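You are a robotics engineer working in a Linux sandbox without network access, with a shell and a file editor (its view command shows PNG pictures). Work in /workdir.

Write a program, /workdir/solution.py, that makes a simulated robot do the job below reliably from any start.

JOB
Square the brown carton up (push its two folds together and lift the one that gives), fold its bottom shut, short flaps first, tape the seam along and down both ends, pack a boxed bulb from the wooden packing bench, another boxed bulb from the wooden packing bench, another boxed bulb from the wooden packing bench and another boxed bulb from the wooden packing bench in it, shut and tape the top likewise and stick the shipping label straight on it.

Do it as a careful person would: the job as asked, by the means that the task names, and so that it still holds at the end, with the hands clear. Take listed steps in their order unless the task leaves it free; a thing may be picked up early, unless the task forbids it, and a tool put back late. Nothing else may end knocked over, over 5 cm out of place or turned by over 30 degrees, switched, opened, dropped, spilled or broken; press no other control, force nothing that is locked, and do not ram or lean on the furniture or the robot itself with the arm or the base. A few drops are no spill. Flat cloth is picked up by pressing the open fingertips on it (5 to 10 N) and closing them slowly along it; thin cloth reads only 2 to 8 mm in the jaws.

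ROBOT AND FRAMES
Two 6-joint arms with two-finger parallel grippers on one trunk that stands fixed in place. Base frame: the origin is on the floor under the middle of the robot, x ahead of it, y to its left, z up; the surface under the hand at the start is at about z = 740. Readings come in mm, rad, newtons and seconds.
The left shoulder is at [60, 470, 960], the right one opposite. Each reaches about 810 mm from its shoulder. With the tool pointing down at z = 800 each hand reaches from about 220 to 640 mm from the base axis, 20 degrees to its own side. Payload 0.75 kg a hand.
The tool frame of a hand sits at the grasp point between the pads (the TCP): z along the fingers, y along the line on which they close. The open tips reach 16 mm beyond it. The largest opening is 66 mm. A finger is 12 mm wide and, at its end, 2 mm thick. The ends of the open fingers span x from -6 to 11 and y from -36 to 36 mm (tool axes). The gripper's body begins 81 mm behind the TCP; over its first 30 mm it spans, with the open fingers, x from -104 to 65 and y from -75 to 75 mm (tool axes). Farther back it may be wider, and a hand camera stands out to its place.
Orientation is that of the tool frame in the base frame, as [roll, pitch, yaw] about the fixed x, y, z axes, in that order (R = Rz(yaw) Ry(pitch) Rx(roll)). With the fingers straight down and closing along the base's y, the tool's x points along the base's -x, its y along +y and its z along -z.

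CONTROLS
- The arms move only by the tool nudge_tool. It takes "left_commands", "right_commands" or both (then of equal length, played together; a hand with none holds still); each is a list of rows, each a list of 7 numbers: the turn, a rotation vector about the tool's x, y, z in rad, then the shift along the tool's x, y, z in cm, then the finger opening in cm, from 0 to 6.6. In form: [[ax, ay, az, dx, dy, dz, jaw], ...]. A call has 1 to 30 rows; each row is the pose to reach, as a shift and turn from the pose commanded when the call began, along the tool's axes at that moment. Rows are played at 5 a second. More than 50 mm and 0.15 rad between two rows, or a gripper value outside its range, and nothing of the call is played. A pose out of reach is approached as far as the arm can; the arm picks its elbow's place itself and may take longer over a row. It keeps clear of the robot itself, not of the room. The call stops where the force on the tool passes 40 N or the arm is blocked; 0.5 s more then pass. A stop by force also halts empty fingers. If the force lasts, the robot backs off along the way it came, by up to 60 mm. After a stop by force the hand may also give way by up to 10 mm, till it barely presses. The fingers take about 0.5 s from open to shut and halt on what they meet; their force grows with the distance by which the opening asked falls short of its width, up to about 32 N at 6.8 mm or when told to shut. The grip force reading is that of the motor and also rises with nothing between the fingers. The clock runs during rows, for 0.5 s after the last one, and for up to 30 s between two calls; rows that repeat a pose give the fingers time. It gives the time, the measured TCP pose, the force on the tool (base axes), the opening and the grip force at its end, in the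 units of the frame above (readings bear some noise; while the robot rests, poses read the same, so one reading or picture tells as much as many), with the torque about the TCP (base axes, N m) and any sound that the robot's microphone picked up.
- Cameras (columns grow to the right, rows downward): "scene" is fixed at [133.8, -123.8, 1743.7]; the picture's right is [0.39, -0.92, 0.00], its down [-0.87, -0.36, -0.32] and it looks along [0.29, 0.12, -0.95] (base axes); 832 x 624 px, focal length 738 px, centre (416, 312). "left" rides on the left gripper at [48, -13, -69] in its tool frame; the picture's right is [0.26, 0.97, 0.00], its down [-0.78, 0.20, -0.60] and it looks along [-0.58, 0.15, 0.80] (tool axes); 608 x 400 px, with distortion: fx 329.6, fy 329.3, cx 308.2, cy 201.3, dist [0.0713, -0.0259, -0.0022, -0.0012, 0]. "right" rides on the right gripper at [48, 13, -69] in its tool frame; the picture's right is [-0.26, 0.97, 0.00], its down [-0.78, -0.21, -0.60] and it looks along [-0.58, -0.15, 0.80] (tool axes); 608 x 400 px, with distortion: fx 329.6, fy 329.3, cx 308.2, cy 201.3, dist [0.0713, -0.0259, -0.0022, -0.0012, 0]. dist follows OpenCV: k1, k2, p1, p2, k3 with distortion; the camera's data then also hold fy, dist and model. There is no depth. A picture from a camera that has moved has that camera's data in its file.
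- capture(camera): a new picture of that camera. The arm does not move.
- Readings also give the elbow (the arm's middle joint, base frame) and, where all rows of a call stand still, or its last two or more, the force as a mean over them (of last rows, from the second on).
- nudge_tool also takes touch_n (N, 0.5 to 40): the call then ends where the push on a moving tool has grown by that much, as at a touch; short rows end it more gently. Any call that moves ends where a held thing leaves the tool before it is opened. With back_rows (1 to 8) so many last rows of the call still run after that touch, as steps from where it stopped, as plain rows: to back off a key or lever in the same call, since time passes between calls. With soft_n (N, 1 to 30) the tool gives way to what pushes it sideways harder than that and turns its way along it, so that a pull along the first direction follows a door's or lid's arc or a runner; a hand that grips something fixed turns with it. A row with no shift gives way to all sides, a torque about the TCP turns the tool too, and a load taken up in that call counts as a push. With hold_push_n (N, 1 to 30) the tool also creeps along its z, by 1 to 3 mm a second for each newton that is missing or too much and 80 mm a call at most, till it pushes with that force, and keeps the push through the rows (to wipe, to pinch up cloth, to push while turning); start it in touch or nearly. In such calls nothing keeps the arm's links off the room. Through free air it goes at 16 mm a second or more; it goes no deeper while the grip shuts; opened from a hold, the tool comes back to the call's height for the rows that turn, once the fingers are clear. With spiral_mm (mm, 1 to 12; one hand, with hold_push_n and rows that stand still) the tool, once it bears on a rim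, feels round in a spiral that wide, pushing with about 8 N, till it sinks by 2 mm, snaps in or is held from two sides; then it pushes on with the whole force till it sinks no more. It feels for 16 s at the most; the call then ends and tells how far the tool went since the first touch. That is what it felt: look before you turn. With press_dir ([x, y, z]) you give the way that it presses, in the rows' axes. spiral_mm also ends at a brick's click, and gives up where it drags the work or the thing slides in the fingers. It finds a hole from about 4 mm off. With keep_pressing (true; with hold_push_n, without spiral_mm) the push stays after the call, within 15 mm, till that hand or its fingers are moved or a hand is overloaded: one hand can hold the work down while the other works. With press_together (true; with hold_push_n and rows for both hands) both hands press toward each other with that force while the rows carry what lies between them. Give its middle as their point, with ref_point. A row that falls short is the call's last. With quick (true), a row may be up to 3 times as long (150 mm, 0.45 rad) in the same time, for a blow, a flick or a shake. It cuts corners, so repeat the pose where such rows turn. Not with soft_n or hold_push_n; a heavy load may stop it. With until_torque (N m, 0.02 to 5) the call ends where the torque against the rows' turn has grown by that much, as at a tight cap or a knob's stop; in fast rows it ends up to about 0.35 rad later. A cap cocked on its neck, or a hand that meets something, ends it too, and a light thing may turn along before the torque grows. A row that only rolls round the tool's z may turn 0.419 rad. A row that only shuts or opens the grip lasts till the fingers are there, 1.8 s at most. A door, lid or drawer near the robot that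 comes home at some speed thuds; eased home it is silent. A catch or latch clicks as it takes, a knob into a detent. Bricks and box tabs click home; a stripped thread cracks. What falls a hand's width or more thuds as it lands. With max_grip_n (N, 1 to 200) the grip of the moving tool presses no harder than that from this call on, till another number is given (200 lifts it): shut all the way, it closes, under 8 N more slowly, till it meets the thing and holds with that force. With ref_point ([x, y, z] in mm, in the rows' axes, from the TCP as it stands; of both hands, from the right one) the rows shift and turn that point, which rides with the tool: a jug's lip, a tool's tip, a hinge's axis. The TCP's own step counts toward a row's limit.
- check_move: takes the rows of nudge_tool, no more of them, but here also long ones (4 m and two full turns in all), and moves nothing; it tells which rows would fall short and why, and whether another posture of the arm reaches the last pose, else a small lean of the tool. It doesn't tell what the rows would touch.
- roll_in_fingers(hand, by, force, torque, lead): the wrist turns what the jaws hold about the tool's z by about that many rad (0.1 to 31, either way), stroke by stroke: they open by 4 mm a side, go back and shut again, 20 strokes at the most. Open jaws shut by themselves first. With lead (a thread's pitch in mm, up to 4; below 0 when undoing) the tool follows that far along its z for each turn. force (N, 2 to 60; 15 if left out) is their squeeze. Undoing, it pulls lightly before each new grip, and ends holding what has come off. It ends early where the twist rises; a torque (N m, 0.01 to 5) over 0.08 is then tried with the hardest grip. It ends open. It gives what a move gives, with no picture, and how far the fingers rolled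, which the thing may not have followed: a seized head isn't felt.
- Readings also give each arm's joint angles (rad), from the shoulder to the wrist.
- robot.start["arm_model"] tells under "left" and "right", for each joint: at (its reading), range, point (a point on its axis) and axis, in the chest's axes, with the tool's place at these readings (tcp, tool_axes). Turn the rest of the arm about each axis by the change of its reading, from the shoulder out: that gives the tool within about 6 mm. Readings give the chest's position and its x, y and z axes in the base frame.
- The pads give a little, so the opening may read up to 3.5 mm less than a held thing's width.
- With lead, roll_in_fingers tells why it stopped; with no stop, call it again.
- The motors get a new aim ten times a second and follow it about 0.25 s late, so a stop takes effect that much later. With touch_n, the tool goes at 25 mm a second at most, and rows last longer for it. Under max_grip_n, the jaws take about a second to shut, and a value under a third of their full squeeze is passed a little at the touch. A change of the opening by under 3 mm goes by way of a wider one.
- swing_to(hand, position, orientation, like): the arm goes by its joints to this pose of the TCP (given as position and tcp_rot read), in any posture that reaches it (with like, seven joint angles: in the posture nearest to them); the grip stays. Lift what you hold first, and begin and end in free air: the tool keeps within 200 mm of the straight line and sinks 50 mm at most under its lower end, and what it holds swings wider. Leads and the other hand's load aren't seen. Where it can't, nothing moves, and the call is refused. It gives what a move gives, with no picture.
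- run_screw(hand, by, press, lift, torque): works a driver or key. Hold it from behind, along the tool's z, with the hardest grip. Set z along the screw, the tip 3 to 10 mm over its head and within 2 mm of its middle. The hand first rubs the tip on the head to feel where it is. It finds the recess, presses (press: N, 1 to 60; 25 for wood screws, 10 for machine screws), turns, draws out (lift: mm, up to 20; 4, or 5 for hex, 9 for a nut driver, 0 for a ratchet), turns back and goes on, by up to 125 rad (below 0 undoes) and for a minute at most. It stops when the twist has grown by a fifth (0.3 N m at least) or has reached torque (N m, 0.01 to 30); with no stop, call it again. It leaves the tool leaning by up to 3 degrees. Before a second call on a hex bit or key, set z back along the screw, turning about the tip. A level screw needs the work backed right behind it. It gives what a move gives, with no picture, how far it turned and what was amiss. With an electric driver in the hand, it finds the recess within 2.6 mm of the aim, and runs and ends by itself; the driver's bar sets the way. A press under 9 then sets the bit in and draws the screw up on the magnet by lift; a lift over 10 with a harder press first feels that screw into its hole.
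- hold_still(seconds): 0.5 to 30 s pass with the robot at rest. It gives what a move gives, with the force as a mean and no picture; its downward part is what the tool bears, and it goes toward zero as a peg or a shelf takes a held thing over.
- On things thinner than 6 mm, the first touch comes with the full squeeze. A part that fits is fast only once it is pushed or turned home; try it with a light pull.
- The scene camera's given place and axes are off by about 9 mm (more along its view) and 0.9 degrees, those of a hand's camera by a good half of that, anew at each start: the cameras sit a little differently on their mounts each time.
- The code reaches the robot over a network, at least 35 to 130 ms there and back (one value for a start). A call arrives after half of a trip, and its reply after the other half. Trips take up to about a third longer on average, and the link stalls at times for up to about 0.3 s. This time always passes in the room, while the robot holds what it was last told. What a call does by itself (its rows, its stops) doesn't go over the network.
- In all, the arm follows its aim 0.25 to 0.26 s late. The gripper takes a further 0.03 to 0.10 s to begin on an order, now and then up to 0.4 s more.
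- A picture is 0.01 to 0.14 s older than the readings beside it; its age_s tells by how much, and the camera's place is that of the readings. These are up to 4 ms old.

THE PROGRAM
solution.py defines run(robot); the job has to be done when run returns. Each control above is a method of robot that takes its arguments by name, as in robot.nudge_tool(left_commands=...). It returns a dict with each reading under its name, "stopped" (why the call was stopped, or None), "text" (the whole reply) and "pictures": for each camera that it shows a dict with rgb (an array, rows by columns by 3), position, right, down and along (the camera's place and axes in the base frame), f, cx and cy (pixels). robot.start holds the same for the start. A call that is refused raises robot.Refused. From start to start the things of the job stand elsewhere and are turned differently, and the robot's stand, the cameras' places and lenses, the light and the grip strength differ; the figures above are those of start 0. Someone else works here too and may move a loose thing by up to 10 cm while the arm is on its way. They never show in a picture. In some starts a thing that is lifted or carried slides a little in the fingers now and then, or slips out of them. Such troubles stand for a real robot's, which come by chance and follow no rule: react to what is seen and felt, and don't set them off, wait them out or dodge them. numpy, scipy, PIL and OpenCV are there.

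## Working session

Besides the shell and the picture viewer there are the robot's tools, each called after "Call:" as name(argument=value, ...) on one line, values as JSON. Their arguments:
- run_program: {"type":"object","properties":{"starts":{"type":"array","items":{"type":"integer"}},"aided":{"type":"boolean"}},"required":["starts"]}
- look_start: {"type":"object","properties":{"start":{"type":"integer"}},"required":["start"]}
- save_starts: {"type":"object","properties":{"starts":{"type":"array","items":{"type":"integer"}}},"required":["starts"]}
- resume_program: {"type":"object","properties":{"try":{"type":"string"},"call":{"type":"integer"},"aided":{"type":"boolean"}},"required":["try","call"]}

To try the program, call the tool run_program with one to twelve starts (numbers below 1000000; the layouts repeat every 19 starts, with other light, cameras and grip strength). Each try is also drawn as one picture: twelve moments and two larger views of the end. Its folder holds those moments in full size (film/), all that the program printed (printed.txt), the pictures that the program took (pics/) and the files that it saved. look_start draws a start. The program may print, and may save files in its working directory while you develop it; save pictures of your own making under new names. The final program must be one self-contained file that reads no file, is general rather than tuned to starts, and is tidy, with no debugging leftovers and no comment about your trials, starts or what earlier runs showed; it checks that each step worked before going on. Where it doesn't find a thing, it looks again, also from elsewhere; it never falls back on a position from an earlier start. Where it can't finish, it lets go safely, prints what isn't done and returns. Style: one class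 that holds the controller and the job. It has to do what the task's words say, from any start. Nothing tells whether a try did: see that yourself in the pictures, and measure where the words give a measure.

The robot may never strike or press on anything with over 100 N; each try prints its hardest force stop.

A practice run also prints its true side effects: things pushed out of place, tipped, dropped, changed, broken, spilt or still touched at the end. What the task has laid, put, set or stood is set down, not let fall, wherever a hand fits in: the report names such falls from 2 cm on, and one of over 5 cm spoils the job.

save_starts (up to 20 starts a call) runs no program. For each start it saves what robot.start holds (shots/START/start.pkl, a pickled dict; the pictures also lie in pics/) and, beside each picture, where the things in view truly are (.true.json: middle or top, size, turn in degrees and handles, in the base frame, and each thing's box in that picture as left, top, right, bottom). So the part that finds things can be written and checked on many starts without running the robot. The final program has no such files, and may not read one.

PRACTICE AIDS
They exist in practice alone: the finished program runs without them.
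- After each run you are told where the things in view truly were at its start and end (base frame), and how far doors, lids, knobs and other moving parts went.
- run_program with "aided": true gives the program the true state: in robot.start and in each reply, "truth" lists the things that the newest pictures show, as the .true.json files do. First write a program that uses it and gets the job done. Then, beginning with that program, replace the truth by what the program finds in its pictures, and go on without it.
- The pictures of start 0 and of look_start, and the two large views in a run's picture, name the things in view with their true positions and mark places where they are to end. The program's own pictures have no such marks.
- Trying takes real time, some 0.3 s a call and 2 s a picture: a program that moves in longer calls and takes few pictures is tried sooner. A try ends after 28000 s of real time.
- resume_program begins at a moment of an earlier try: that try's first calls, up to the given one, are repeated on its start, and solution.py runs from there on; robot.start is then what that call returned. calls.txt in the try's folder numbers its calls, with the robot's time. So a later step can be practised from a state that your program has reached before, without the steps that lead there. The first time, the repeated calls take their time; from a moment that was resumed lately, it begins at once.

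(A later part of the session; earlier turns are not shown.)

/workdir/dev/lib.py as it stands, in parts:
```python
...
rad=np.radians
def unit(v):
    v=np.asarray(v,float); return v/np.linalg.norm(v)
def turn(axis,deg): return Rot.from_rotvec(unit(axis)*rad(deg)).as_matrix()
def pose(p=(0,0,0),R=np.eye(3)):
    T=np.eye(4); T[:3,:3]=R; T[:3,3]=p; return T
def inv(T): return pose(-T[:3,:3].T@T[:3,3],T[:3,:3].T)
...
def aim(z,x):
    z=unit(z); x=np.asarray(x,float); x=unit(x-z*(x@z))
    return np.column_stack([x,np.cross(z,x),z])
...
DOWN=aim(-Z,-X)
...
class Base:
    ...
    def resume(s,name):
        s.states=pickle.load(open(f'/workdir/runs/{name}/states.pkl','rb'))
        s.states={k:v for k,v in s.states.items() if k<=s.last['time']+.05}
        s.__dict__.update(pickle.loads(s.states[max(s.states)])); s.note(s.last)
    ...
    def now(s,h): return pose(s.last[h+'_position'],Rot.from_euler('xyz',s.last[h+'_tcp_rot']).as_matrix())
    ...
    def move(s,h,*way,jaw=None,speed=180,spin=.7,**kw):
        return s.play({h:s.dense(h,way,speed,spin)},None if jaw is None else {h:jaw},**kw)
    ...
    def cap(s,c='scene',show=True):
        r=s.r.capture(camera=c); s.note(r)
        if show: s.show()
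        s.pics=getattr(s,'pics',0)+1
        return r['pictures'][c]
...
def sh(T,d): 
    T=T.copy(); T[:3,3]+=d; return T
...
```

```bash
cd /workdir; ls; ls runs; ls runs/014_start10 runs/014_start10/pics runs/014_start10/film; cat dev/lib.py; cat dev/e3.py; cat dev/mont.py
```

```text
__pycache__
dev
pics
runs
shots
solution.py
start0
002_start16
003_start0
004_start10
005_start0
006_start10
007_start10
008_start10
009_start10
010_start10
011_start10
012_start10
013_start10
014_start10
runs/014_start10:
calls.txt
film
film.png
pics
printed.txt
rec.pkl
solution.py
states.pkl

runs/014_start10/film:
00_0s.png
01_7s.png
02_12s.png
03_12s.png
04_19s.png
05_21s.png
06_26s.png
07_33s.png
08_34s.png
09_34s.png
10_36s.png
11_36s.png

runs/014_start10/pics:
016_right.json
016_right.png
017_scene.json
017_scene.png
025_right.json
025_right.png
028_right.json
028_right.png
029_scene.json
029_scene.png
031_right.json
031_right.png
032_scene.json
032_scene.png
import numpy as np, cv2, time, pickle, os
from scipy.spatial.transform import Rotation as Rot
np.set_printoptions(precision=2,suppress=True,linewidth=200)
HANDS=('left','right')
X,Y,Z=np.eye(3)
rad=np.radians
def unit(v):
    v=np.asarray(v,float); return v/np.linalg.norm(v)
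def turn(axis,deg): return Rot.from_rotvec(unit(axis)*rad(deg)).as_matrix()
def pose(p=(0,0,0),R=np.eye(3)):
    T=np.eye(4); T[:3,:3]=R; T[:3,3]=p; return T
def inv(T): return pose(-T[:3,:3].T@T[:3,3],T[:3,:3].T)
def at(T,p): return np.asarray(p,float)@T[:3,:3].T+T[:3,3]
def aim(z,x):
    z=unit(z); x=np.asarray(x,float); x=unit(x-z*(x@z))
    return np.column_stack([x,np.cross(z,x),z])
def rotvec(R): return Rot.from_matrix(R).as_rotvec()
def blend(A,B,t):
    return pose(A[:3,3]+(B[:3,3]-A[:3,3])*t, A[:3,:3]@Rot.from_rotvec(rotvec(A[:3,:3].T@B[:3,:3])*t).as_matrix())
DOWN=aim(-Z,-X)
LO=np.array([-3.054,-1.815,.035,-3.054,-1.832,-3.054]); HI=np.array([3.054,1.221,3.106,3.054,2.199,3.054])
def ik(h,T):
    s=-1 if h=='left' else 1
    w=T[:3,3]-199.7*T[:3,2]-np.array([60,-470*s,960.])
    a=np.arctan2(w[1],w[0]); r=np.hypot(w[0],w[1]); d=np.linalg.norm(w)
    L1=np.hypot(59.55,300); b=np.arctan2(59.55,300)
    c=(d*d-L1*L1-300**2)/(2*L1*300)
    if abs(c)>1: return []
    e=np.arccos(c)
    q1=np.arctan2(r,w[2])-np.arctan2(300*np.sin(e),L1+300*np.cos(e))-b; q2=e+b
    M=(turn(Z,np.degrees(a))@turn(Y,np.degrees(q1+q2))).T@T[:3,:3]
    out=[]
    for f in (1,-1):
        q4=f*np.arccos(np.clip(M[2,2],-1,1)); q3=np.arctan2(f*M[1,2],f*M[0,2]); q5=np.arctan2(f*M[2,1],-f*M[2,0])
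        q=np.array([s*a,q1,q2,s*q3,q4,s*q5])
        if (q>LO).all() and (q<HI).all(): out.append(q)
    return out
class Base:
    def __init__(s,robot):
        s.r=robot; s.last=robot.start; s.truth={}; s.rec=[]
        s.cmd={h:s.now(h) for h in HANDS}
        s.jaw={h:(66. if s.last[h+'_opening']>63 else 0.) for h in HANDS}
        s.note(s.last)
    def keep(s):
        s.states=getattr(s,'states',{})
        s.states[round(s.last['time'],1)]=pickle.dumps({k:v for k,v in s.__dict__.items() if k not in('r','last','rec','states','shown','tr')})
        pickle.dump(s.rec,open('rec.pkl','wb')); pickle.dump(s.states,open('states.pkl','wb'))
    def resume(s,name):
        s.states=pickle.load(open(f'/workdir/runs/{name}/states.pkl','rb'))
        s.states={k:v for k,v in s.states.items() if k<=s.last['time']+.05}
        s.__dict__.update(pickle.loads(s.states[max(s.states)])); s.note(s.last)
    def note(s,r):
        s.tr=r.get('truth',[])
        for t in s.tr:
            if t['name']!='boxed bulb': s.truth[t['name'].replace('brown carton ','')]=t
    def now(s,h): return pose(s.last[h+'_position'],Rot.from_euler('xyz',s.last[h+'_tcp_rot']).as_matrix())
    def dense(s,h,way,speed,spin):
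        out=[]; A=s.cmd[h]
        for B in way:
            n=int(np.ceil(max(np.linalg.norm(B[:3,3]-A[:3,3])/(speed*.2),np.linalg.norm(rotvec(A[:3,:3].T@B[:3,:3]))/(spin*.2),1e-6)))
            out+=[blend(A,B,k/n) for k in range(1,n+1)]; A=B
        return out
    def play(s,tracks,jaw=None,**kw):
        s.jaw.update(jaw or {})
        n=max(len(t) for t in tracks.values())
        tracks={h:list(t)+[t[-1]]*(n-len(t)) for h,t in tracks.items()}
        for i in range(0,n,30):
            args={}
            for h,t in tracks.items():
                I=inv(s.cmd[h]); rows=[]
                for T in t[i:i+30]:
                    D=I@T; rows.append([float(v) for v in (*rotvec(D[:3,:3]),*(D[:3,3]/10),s.jaw[h]/10)])
                args[h+'_commands']=rows
            s.last=s.r.nudge_tool(**args,**kw); s.note(s.last)
            for h,t in tracks.items(): s.cmd[h]=s.now(h) if s.last['stopped'] or h+' hand out of reach' in s.last['text'] else t[min(i+29,n-1)]
            s.log(tracks); s.rec.append(({h:s.cmd[h].copy() for h in HANDS},{k:v for k,v in s.last.items() if k!='pictures'})); s.keep()
            if s.last['stopped'] or 'hand out of reach' in s.last['text']: return False
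        return True
    def log(s,tracks):
        L=s.last
        for h in tracks:
            N=s.now(h); C=s.cmd[h]
            print(f"t{L['time']:.1f} {h[0]} p{N[:3,3].round(0)} e{(N[:3,3]-C[:3,3]).round(1)} er{np.degrees(rotvec(N[:3,:3]@C[:3,:3].T)).round(1)} F{np.array(L[h+'_ft_force'])} M{np.array(L[h+'_moment'])} jaw {L[h+'_opening']} {L[h+'_gripper_force']}")
        s.show()
        if L['stopped']: print('   STOP',L['stopped'][:110])
        for l in L['text'].split('\n'):
            if l!=L["stopped"] and not l.startswith(('left_','right_','time','chest','left joints allow','right joints allow','stops so far')): print('   >>',l[:300])
    def move(s,h,*way,jaw=None,speed=180,spin=.7,**kw):
        return s.play({h:s.dense(h,way,speed,spin)},None if jaw is None else {h:jaw},**kw)
    def both(s,l,r,jaw=None,speed=180,spin=.7,**kw):
        return s.play({'left':s.dense('left',l,speed,spin),'right':s.dense('right',r,speed,spin)},jaw,**kw)
    def q(s,h): return joints(s.last,h)
    def swing(s,h,T,jaw=None,sign=1,speed=250,spin=.7):
        qs=[q for q in ik(h,T) if q[4]*sign>0]; q1=qs[0]
        q0=min(ik(h,s.cmd[h]),key=lambda q:np.abs(q-s.q(h)).sum())
        way=[fk(h,q0+(q1-q0)*t)[0] for t in np.linspace(0,1,200)[1:]]
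        cost=np.cumsum([max(np.linalg.norm(A[:3,3]-B[:3,3])/speed,np.linalg.norm(rotvec(A[:3,:3].T@B[:3,:3]))/spin,np.abs(q1-q0).max()/200/1.0)/.19 for A,B in zip([s.cmd[h]]+way,way)])
        n=int(np.ceil(cost[-1])); idx=np.minimum(np.searchsorted(cost,np.arange(1,n+1)*cost[-1]/n),len(way)-1)
        return s.play({h:[way[i] for i in idx]},None if jaw is None else {h:jaw})
    def grip(s,h,jaw,**kw): return s.play({h:[s.cmd[h]]*3},{h:jaw},**kw)
    def cap(s,c='scene',show=True):
        r=s.r.capture(camera=c); s.note(r)
        if show: s.show()
        s.pics=getattr(s,'pics',0)+1
        return r['pictures'][c]
    def show(s):
        o=[]
        for t in s.tr:
            n=t['name'].replace('brown carton ','')
            if 'now' in t: o.append(f"{''.join(w[0] for w in n.split())}={t['now']:.0f}")
            elif n in('brown carton','red tape gun','shipping label'): o.append(f"{n}{t['centre']} y{t['yaw']} t{t['tilt']}")
            elif n=='inside': o.append(f"in{t['top']} y{t['yaw']}")
        o=sorted(o); new=[x for x in o if x not in getattr(s,'shown',[])]; s.shown=set(o)|(set() if new else getattr(s,'shown',set()))
        if new: print('   T:',' '.join(new))

def tip(p,R): return pose(np.array(p,float)-16*R[:,2],R)
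def sh(T,d): 
    T=T.copy(); T[:3,3]+=d; return T
def fk(h,q):
    s=-1 if h=='left' else 1
    T=pose([60,-470*s,960.]); P=[]; A=[]
    for qi,ax,off in zip(q,(s*Z,Y,Y,s*Z,Y,s*Z),([0,0,0],[59.55,0,300],[0,0,200],[0,0,100],[0,0,104.7],[0,0,95])):
        P.append(T[:3,3]); A.append(T[:3,:3]@ax)
        T=T@pose(R=Rot.from_rotvec(ax*qi).as_matrix())@pose(off)
    J=np.array([np.r_[np.cross(a,T[:3,3]-p)/1000,a] for p,a in zip(P,A)]).T
    return T,J
KP=np.array([55.,265,227,12,37,10.4])
def joints(r,h): return np.delete(np.array(r[h+'_joint angles']),2)
def deflect(h,q,F,M=(0,0,0)):
    T,J=fk(h,q); d=J@(J.T@np.r_[F,M]/KP)
    return d[:3]*1000,d[3:]
def lean(T,d):
    return pose(T[:3,3]+d[0],Rot.from_rotvec(d[1]).as_matrix()@T[:3,:3])
def gunR(d,phi):
    d=unit(d); u=-(d*np.cos(rad(phi))+Z*np.sin(rad(phi))); w=np.cross(Z,d)
    return np.column_stack([u,np.cross(w,u),w])
def held(beta): return pose([-200,34,0],turn(Y,-beta)@DOWN)
def run(robot):
    s=Base(robot); s.resume('013_start10')
    H=held(63)
    W=lambda y,z,phi,x=400: pose([x,y,z],gunR(Y,phi))@H
    s.swing('right',W(-290,830,80),spin=.5)
    s.cap('right'); s.cap(); print(s.truth['red tape gun'])
    RL=aim([0.5,-0.3,-1],[-1,0.6,0])
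    s.move('left',tip([320,-40,800],RL)); s.move('left',tip([320,-40,748],RL),speed=40)
    s.move('right',W(-290,790,80),speed=60)
    s.move('right',W(-290,730,80),speed=20,touch_n=4)
    print(s.truth['red tape gun'])
    z=(s.now('right')@inv(H))[2,3]; print(z); s.z=z
    s.move('right',W(-290,z-6,80),speed=20)
    s.move('right',W(-240,z-6,80),speed=50)
    s.cap('right')
    s.move('right',W(-150,z-6,80),speed=50)
    s.cap('right'); s.cap(); print(s.truth['red tape gun'])
    s.move('right',W(-130,z+30,80),speed=30)
    s.cap('right'); s.cap()
import sys
from PIL import Image, ImageDraw
# usage: mont.py out cols scale files...
out,cols,sc=sys.argv[1],int(sys.argv[2]),float(sys.argv[3])
fs=sys.argv[4:]
ims=[]
for f in fs:
    rot=False; crop=None
    if '@' in f:
        f,c=f.split('@'); crop=tuple(int(x) for x in c.split(','))
    im=Image.open(f).convert('RGB')
    if crop: im=im.crop(crop)
    if f.endswith(('_left.png','_right.png')): im=im.rotate(180)
    im=im.resize((int(im.width*sc),int(im.height*sc)),Image.LANCZOS)
    ImageDraw.Draw(im).text((3,3),f.split('/')[-1],fill=(255,255,0))
    ims.append(im)
w=max(i.width for i in ims); h=max(i.height for i in ims)
rows=(len(ims)+cols-1)//cols
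W=Image.new('RGB',(w*cols,h*rows))
for j,im in enumerate(ims): W.paste(im,((j%cols)*w,(j//cols)*h))
W.save(out)
```

```bash
cd /workdir; P=runs/014_start10/pics; python dev/mont.py /tmp/m.png 2 1.0 $P/025_right.png $P/028_right.png $P/031_right.png $P/032_scene.png@200,150,808,550; cat runs/014_start10/printed.txt | tail -40
```

```text
t19.1 r p[ 400. -309. 1034.] e[-2.5 -0.2  0.9] er[ 1.2  0.2 -1. ] F[-0.1  0.3 -2.8] M[ 0.11  0.02 -0.03] jaw 21.8 21.0
   T: bbf=0 brown carton[390.0, -40.0, 742.0] y-90.0 t0 btf=0 bw=178 fbf=0 ftf=0 in[340.0, -40.0, 823.0] y-90.0 lbf=0 ltf=0 lw=2 red tape gun[390.0, -330.0, 964.0] y-148.0 t87 shipping label[575.0, 215.0, 815.0] y-90.0 t0
t20.4 r p[ 397. -290. 1033.] e[-3.3 -1.  -0.1] er[ 0.9  0.7 -0.9] F[-0.6  0.7 -3.2] M[ 0.12  0.06 -0.03] jaw 21.8 21.1
   T: red tape gun[393.0, -320.0, 965.0] y-104.0 t88
{'name': 'red tape gun', 'centre': [393.0, -320.0, 965.0], 'size': [307.0, 125.0, 58.0], 'yaw': -104.0, 'tilt': 88, 'foot_top_z': [803.0, 1127.0], 'handles': [[397.0, -289.0, 1055.0]]}
t22.5 l p[317. -36. 815.] e[3.7 0.3 1.4] er[ 0.2 -0.2  0.4] F[ 0.1 -0.5  0.9] M[0.06 0.02 0.04] jaw 59.8 0.1
t24.6 l p[318. -38. 774.] e[ 4.4 -1.6 12. ] er[-0.5 -0.8  0.2] F[-3.5  8.  14.2] M[-0.13  0.32 -0.09] jaw 59.2 0.0
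   T: fbf=-0 in[341.0, -42.0, 823.0] y-90.0 red tape gun[393.0, -319.0, 965.0] y-104.0 t88
t26.0 r p[ 398. -289.  995.] e[-2.4 -0.2  1.7] er[ 0.9  0.5 -0.6] F[ 0.6  0.3 -2.2] M[ 0.09  0.07 -0.08] jaw 21.8 21.5
   T: ftf=-0 in[342.0, -42.0, 823.0] y-90.0 red tape gun[394.0, -319.0, 927.0] y-102.0 t88
t27.9 r p[ 399. -289.  980.] e[0. 0. 0.] er[0. 0. 0.] F[-0.6 -0.1  0.9] M[ 0.18 -0.16  0.04] jaw 21.8 20.5
   T: ftf=0 in[342.0, -43.0, 824.0] y-90.0 red tape gun[397.0, -319.0, 912.0] y-97.0 t89
   STOP stopped in row 7 (right hand): the force on the tool changed by as much as was asked; the commanded pose now l
{'name': 'red tape gun', 'centre': [397.0, -319.0, 912.0], 'size': [307.0, 125.0, 58.0], 'yaw': -97.0, 'tilt': 89, 'foot_top_z': [750.0, 1073.0], 'handles': [[399.0, -288.0, 1002.0]]}
776.64251816828
t29.0 r p[ 400. -288.  979.] e[-0.2  1.1  5.7] er[ 0.5 -0.5  0. ] F[-0.1  0.5  3. ] M[ 0.18 -0.08 -0.04] jaw 21.8 21.2
   T: red tape gun[398.0, -319.0, 912.0] y-93.0 t90
t30.6 r p[ 401. -242.  978.] e[ 0.9 -3.3  4.1] er[-0.3 -0.3  0.8] F[-1.2 -2.4  5.8] M[-0.01  0.02  0.  ] jaw 21.8 21.1
   T: in[342.0, -45.0, 826.0] y-90.0 red tape gun[400.0, -274.0, 911.0] y-92.0 t90
t33.2 r p[ 402. -152.  980.] e[ 1.6 -3.3  6. ] er[-0.3 -0.9  1. ] F[-1.1 -3.7  6.3] M[-0.1  -0.03  0.09] jaw 21.8 21.2
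   T: fbf=0 in[342.0, -43.0, 823.0] y-90.0 red tape gun[402.0, -185.0, 913.0] y-90.0 t90
{'name': 'red tape gun', 'centre': [402.0, -185.0, 913.0], 'size': [307.0, 125.0, 58.0], 'yaw': -90.0, 'tilt': 90, 'foot_top_z': [751.0, 1075.0], 'handles': [[402.0, -151.0, 1002.0]]}
t35.6 r p[ 397. -130. 1004.] e[-3.3 -1.4 -5.5] er[-0.6  0.5  0.2] F[-2.1 -3.7 -5.2] M[ 0.17 -0.1   0.04] jaw 21.8 20.6
   T: red tape gun[395.0, -163.0, 938.0] y-98.0 t89
```

View /tmp/m.png

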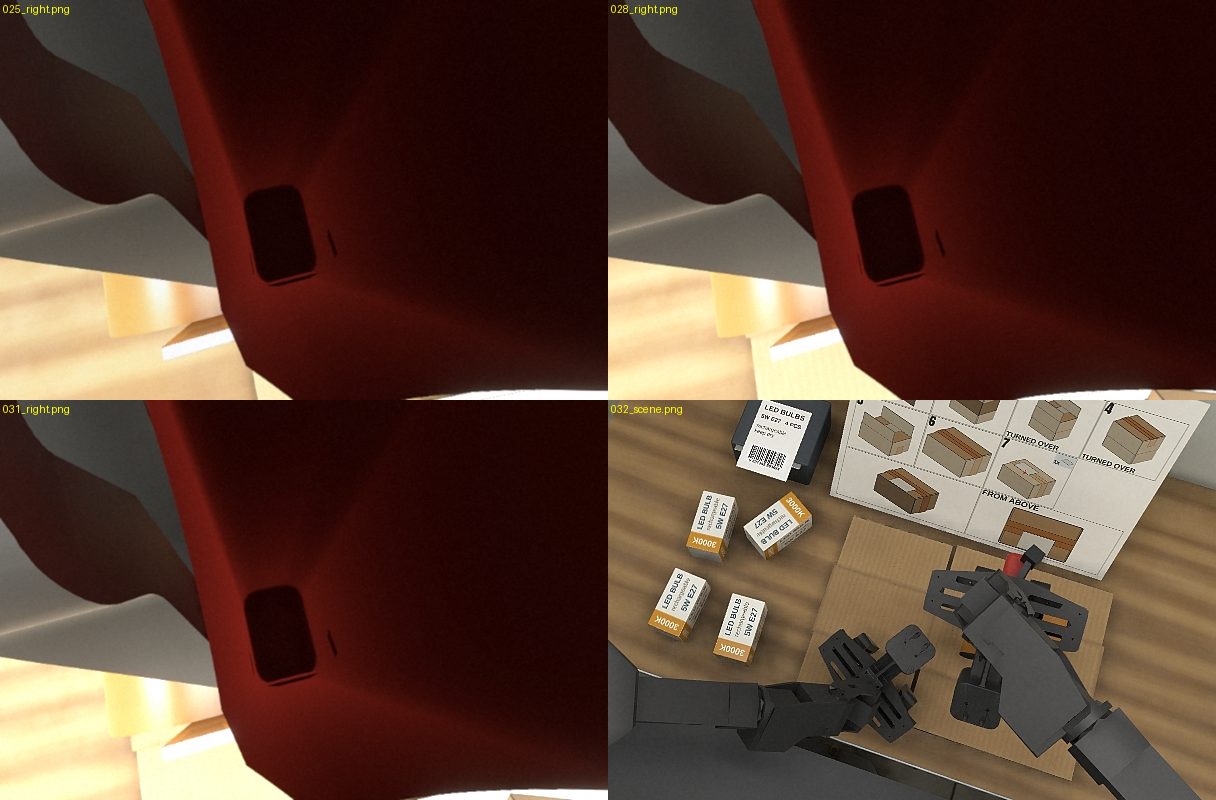

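View /workdir/runs/014_start10/film.png

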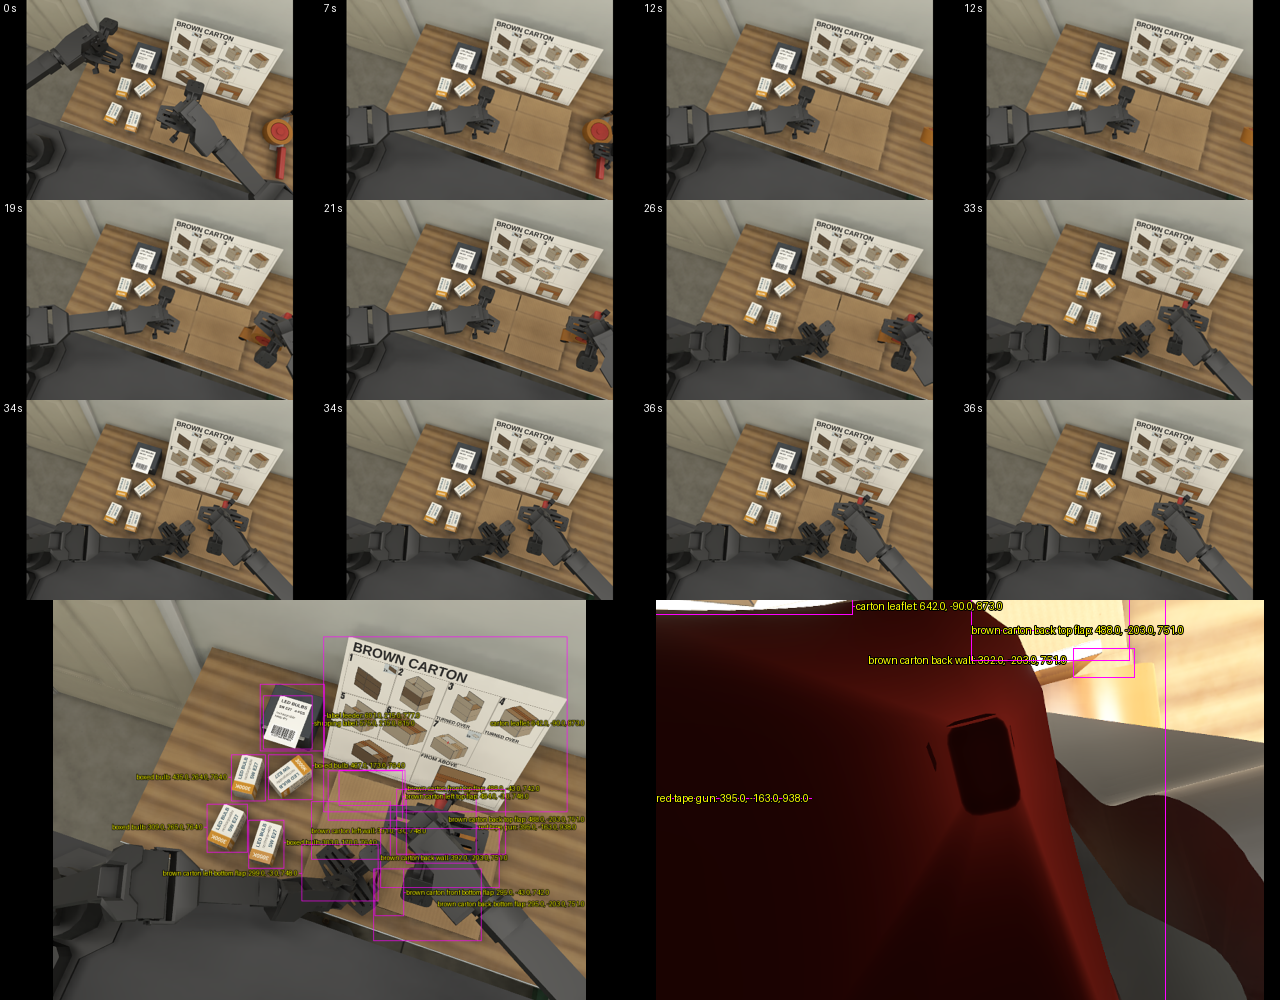

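```bash
cd /workdir; P=runs/014_start10/pics; python dev/mont.py /tmp/m.png 2 2.0 $P/029_scene.png@430,280,750,560 $P/032_scene.png@430,280,750,560; cat runs/014_start10/calls.txt | cut -c1-150
```

```text
1 3.2 s nudge_tool
2 3.4 s capture
3 4.9 s nudge_tool
4 6.8 s nudge_tool
5 8.2 s nudge_tool
6 10.3 s nudge_tool
7 10.4 s capture
8 10.6 s capture
9 12.4 s nudge_tool
10 19.1 s nudge_tool
11 20.4 s nudge_tool
12 20.5 s capture
13 20.6 s capture
14 22.5 s nudge_tool
15 24.6 s nudge_tool
16 26.0 s nudge_tool
17 27.9 s nudge_tool
18 29.0 s nudge_tool
19 30.6 s nudge_tool
20 30.8 s capture
21 33.2 s nudge_tool
22 33.4 s capture
23 33.5 s capture
24 35.6 s nudge_tool
25 35.7 s capture
26 35.9 s capture
```

View /tmp/m.png

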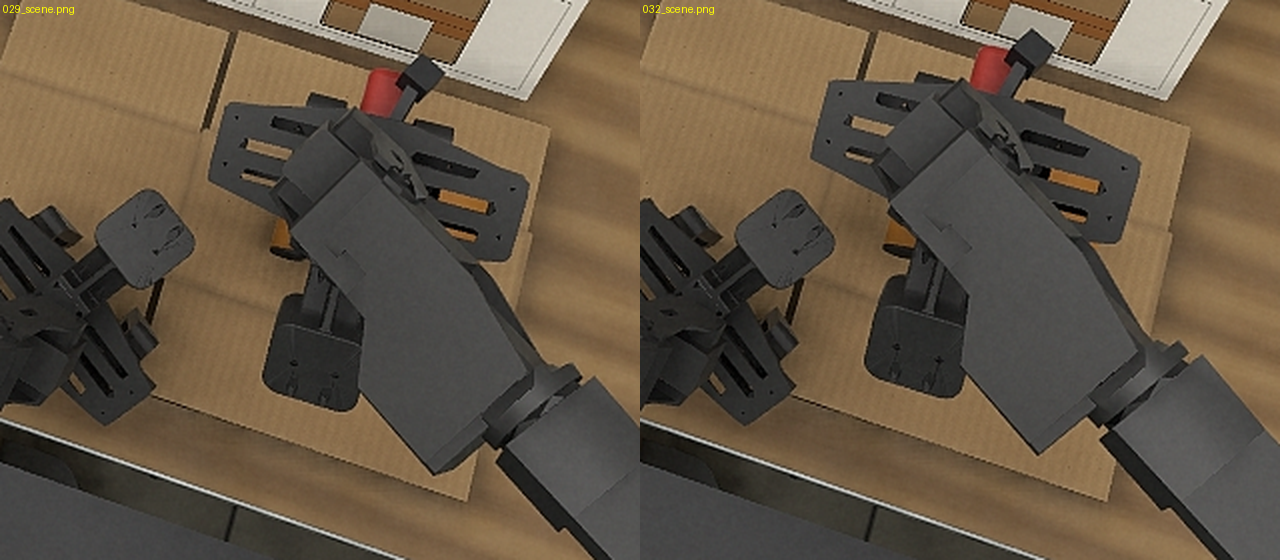

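```bash
cd /workdir; cat > dev/e4.py <<'EOF'
def gunR(d,phi):
    d=unit(d); u=-(d*np.cos(rad(phi))+Z*np.sin(rad(phi))); w=np.cross(Z,d)
    return np.column_stack([u,np.cross(w,u),w])
def held(beta): return pose([-200,34,0],turn(Y,-beta)@DOWN)
def run(robot):
    s=Base(robot); s.resume('014_start10')
    H=held(63); z=s.z
    W=lambda y,z,phi,x=400: pose([x,y,z],gunR(Y,phi))@H
    s.cap('left')
    # left hand as observer
    s.move('left',sh(s.cmd['left'],[0,0,60]))
    RL=aim([0.0,-0.45,-1],[0,1,0])
    s.move('left',pose([300,20,880],aim([0.15,-0.55,-1],[-0.35,1,0])))
    s.cap('left')
    s.move('right',W(-130,z+70,80),speed=30)
    s.cap('left'); s.cap()
    s.move('right',W(-130,z+70,60),speed=30,spin=.3)
    s.cap('left'); s.cap()
EOF
dev/b.sh lib.py e4.py; cat dev/b.sh
```

```text
#!/bin/bash
cd /workdir/dev; cat "$@" > ../solution.py; python3 -m py_compile ../solution.py
```

Call:
resume_program(try="014_start10", call=26, aided=true)

```text
start 10: the program ran to its end; ended at 45 s after 10 calls; force stops 0; side effects: tape gun is still touched; picture: runs/015_start10/film.png
truly, at the start (base frame, mm): brown carton middle [390.0, -40.0, 742.0], turned -90.0 degrees; boxed bulb middle [467.0, 173.0, 764.0], turned 148.0 degrees; brown carton inside top [340.0, -40.0, 823.0], turned -90.0 degrees; boxed bulb middle [309.0, 265.0, 764.0], turned -4.0 degrees; boxed bulb middle [435.0, 264.0, 764.0], turned 5.0 degrees; boxed bulb middle [303.0, 170.0, 764.0], turned 3.0 degrees; shipping label middle [575.0, 215.0, 815.0], turned -90.0 degrees; brown carton left bottom flap middle [298.0, 0.0, 748.0], turned to 0.0 degrees (shut 90.0, open 0.0); brown carton front bottom flap middle [294.0, -40.0, 742.0], turned to 0.0 degrees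 (shut 90.0, open 0.0); label feeder middle [601.0, 215.0, 777.0], turned -90.0 degrees; brown carton left wall middle [390.0, 0.0, 748.0], turned to 2.0 degrees (shut 90.0, open 0.0); brown carton back bottom flap middle [294.0, -200.0, 751.0], turned to 0.0 degrees (shut 90.0, open 0.0); brown carton back wall middle [390.0, -200.0, 751.0], turned to 178.0 degrees (shut 90.0, open 0.0); brown carton left top flap middle [482.0, 0.0, 748.0], turned to 0.0 degrees (shut 90.0, open 0.0); brown carton front top flap middle [486.0, -40.0, 742.0], turned to 0.0 degrees (shut 90.0, open 0.0); brown carton back top flap middle [486.0, -200.0, 751.0], turned to 0.0 degrees (shut 90.0, open 0.0)
truly, at the end (base frame, mm): boxed bulb middle [467.0, 173.0, 764.0], turned 148.0 degrees; brown carton inside top [342.0, -43.0, 823.0], turned -90.0 degrees; boxed bulb middle [309.0, 265.0, 764.0], turned -4.0 degrees; boxed bulb middle [435.0, 264.0, 764.0], turned 5.0 degrees; boxed bulb middle [303.0, 170.0, 764.0], turned 3.0 degrees; shipping label middle [575.0, 215.0, 815.0], turned -90.0 degrees; red tape gun middle [398.0, -110.0, 978.0], turned -92.0 degrees; brown carton left bottom flap middle [299.0, -3.0, 748.0], turned to 0.3 degrees (shut 90.0, open 0.0); brown carton front bottom flap middle [295.0, -43.0, 742.0], turned to 0.0 degrees (shut 90.0, open 0.0); brown carton left wall middle [391.0, -3.0, 748.0], turned to 2.0 degrees (shut 90.0, open 0.0); brown carton left top flap middle [484.0, -3.0, 748.0], turned to 0.0 degrees (shut 90.0, open 0.0); brown carton front top flap middle [488.0, -43.0, 742.0], turned to 0.0 degrees (shut 90.0, open 0.0); brown carton back bottom flap middle [295.0, -203.0, 751.0], turned to 0.0 degrees (shut 90.0, open 0.0); brown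 carton back wall middle [392.0, -203.0, 751.0], turned to 178.0 degrees (shut 90.0, open 0.0); carton leaflet middle [642.0, -90.0, 873.0], turned -90.0 degrees; brown carton back top flap middle [488.0, -203.0, 751.0], turned to 0.0 degrees (shut 90.0, open 0.0)
truly, parts that move: brown carton left bottom flap turns from 90 (shut) to 0 (open) degrees: 0 at the start, 0 to 0.4 on the way, 0.3 at the end; brown carton front bottom flap turns from 90 (shut) to 0 (open) degrees: 0 at the start, -0.1 to 0 on the way, 0 at the end; brown carton left wall turns from 90 (shut) to 0 (open) degrees: 2 at the start, 2 to 2 on the way, 2 at the end; brown carton back bottom flap turns from 90 (shut) to 0 (open) degrees: 0 at the start, 0 to 0 on the way, 0 at the end; brown carton back wall turns from 90 (shut) to 0 (open) degrees: 178 at the start, 178 to 178 on the way, 178 at the end; brown carton left top flap turns from 90 (shut) to 0 (open) degrees: 0 at the start, 0 to 0 on the way, 0 at the end; brown carton front top flap turns from 90 (shut) to 0 (open) degrees: 0 at the start, 0 to 0 on the way, 0 at the end; brown carton back top flap turns from 90 (shut) to 0 (open) degrees: 0 at the start, 0 to 0 on the way, 0 at the end
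   T: bbf=0 brown carton[391.0, -43.0, 742.0] y-90.0 t0 bw=178 fbf=0 ftf=0 in[342.0, -43.0, 823.0] y-90.0 lbf=0 ltf=0 lw=2 red tape gun[395.0, -163.0, 938.0] y-98.0 t89 rw=2 shipping label[575.0, 215.0, 815.0] y-90.0 t0
t37.1 l p[317. -34. 820.] e[ 4.   1.4 -1.8] er[ 0.2 -0.5  0.1] F[ 0.4 -1.7 -2. ] M[-0.08  0.   -0.06] jaw 59.8 0.1
t38.9 l p[302.  17. 886.] e[ 1.7 -2.8  5.5] er[-0.1 -0.7 -0.1] F[ 1.6 -4.  -1.6] M[-0.1  -0.03  0.02] jaw 59.8 0.1
   T: btf=0
   T: rw=2
t41.0 r p[ 397. -129. 1037.] e[ -2.7  -0.5 -12.1] er[-1.3  0.9  0.3] F[-1.3 -0.6 -5.6] M[ 0.25 -0.07  0.03] jaw 21.8 20.7
   T: red tape gun[395.0, -163.0, 971.0] y-100.0 t88
   T: red tape gun[395.0, -162.0, 971.0] y-100.0 t88
t44.4 r p[ 397.  -58. 1030.] e[-3.1  1.8 -6.3] er[-0.4  0.4  0.5] F[-2.5 -4.9 -6.6] M[0.32 0.01 0.05] jaw 21.8 21.1
   T: red tape gun[398.0, -110.0, 978.0] y-92.0 t89
```

```bash
cd /workdir; P=runs/015_start10/pics; ls $P; python dev/mont.py /tmp/m.png 2 1.0 $P/*_left.png $(ls $P/*_scene.png | sed 's/$/@200,150,808,550/')
```

```text
034_scene.json
034_scene.png
035_left.json
035_left.png
038_left.json
038_left.png
041_left.json
041_left.png
042_scene.json
042_scene.png
044_left.json
044_left.png
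045_scene.json
045_scene.png
```

View /tmp/m.png

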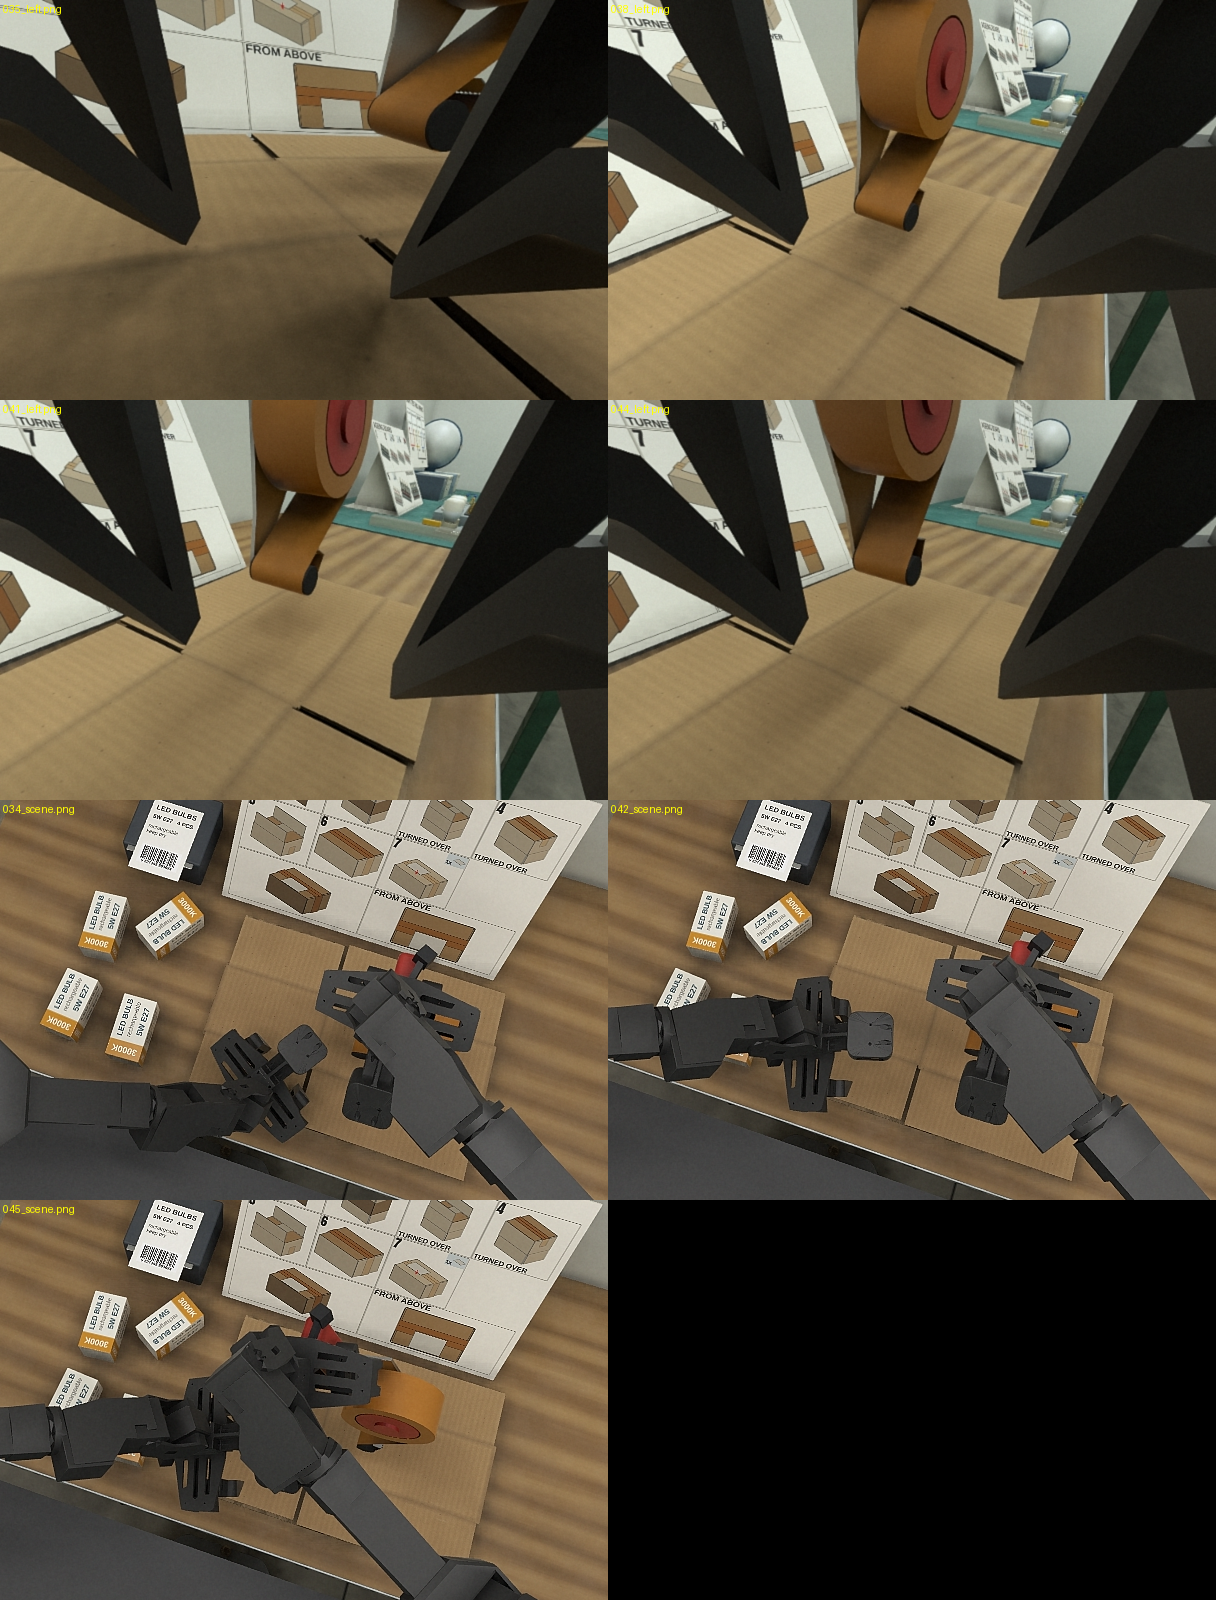

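```bash
cd /workdir; cat > dev/e4.py <<'EOF'
def gunR(d,phi):
    d=unit(d); u=-(d*np.cos(rad(phi))+Z*np.sin(rad(phi))); w=np.cross(Z,d)
    return np.column_stack([u,np.cross(w,u),w])
def held(beta): return pose([-200,34,0],turn(Y,-beta)@DOWN)
def run(robot):
    s=Base(robot); s.resume('015_start10')
    H=held(63); z=s.z
    W=lambda y,z,phi,x=400: pose([x,y,z],gunR(Y,phi))@H
    for phi,dz in ((80,14),(105,10),(122,10),(50,10)):
        print('----',phi)
        s.move('right',W(-220,z+30,phi),speed=100,spin=.5)
        s.move('right',W(-220,z-40,phi),speed=20,touch_n=4)
        z0=(s.now('right')@inv(H))[2,3]; print(z0)
        s.move('right',W(-220,z0-dz,phi),speed=20)
        s.cap('left')
        s.move('right',W(-150,z0-dz,phi),speed=30)
        s.move('right',W(-150,z0+25,phi),speed=30)
        s.cap('left')
EOF
dev/b.sh lib.py e4.py; tail -3 runs/015_start10/calls.txt
```

```text
34 44.4 s nudge_tool
35 44.5 s capture
36 44.6 s capture
```

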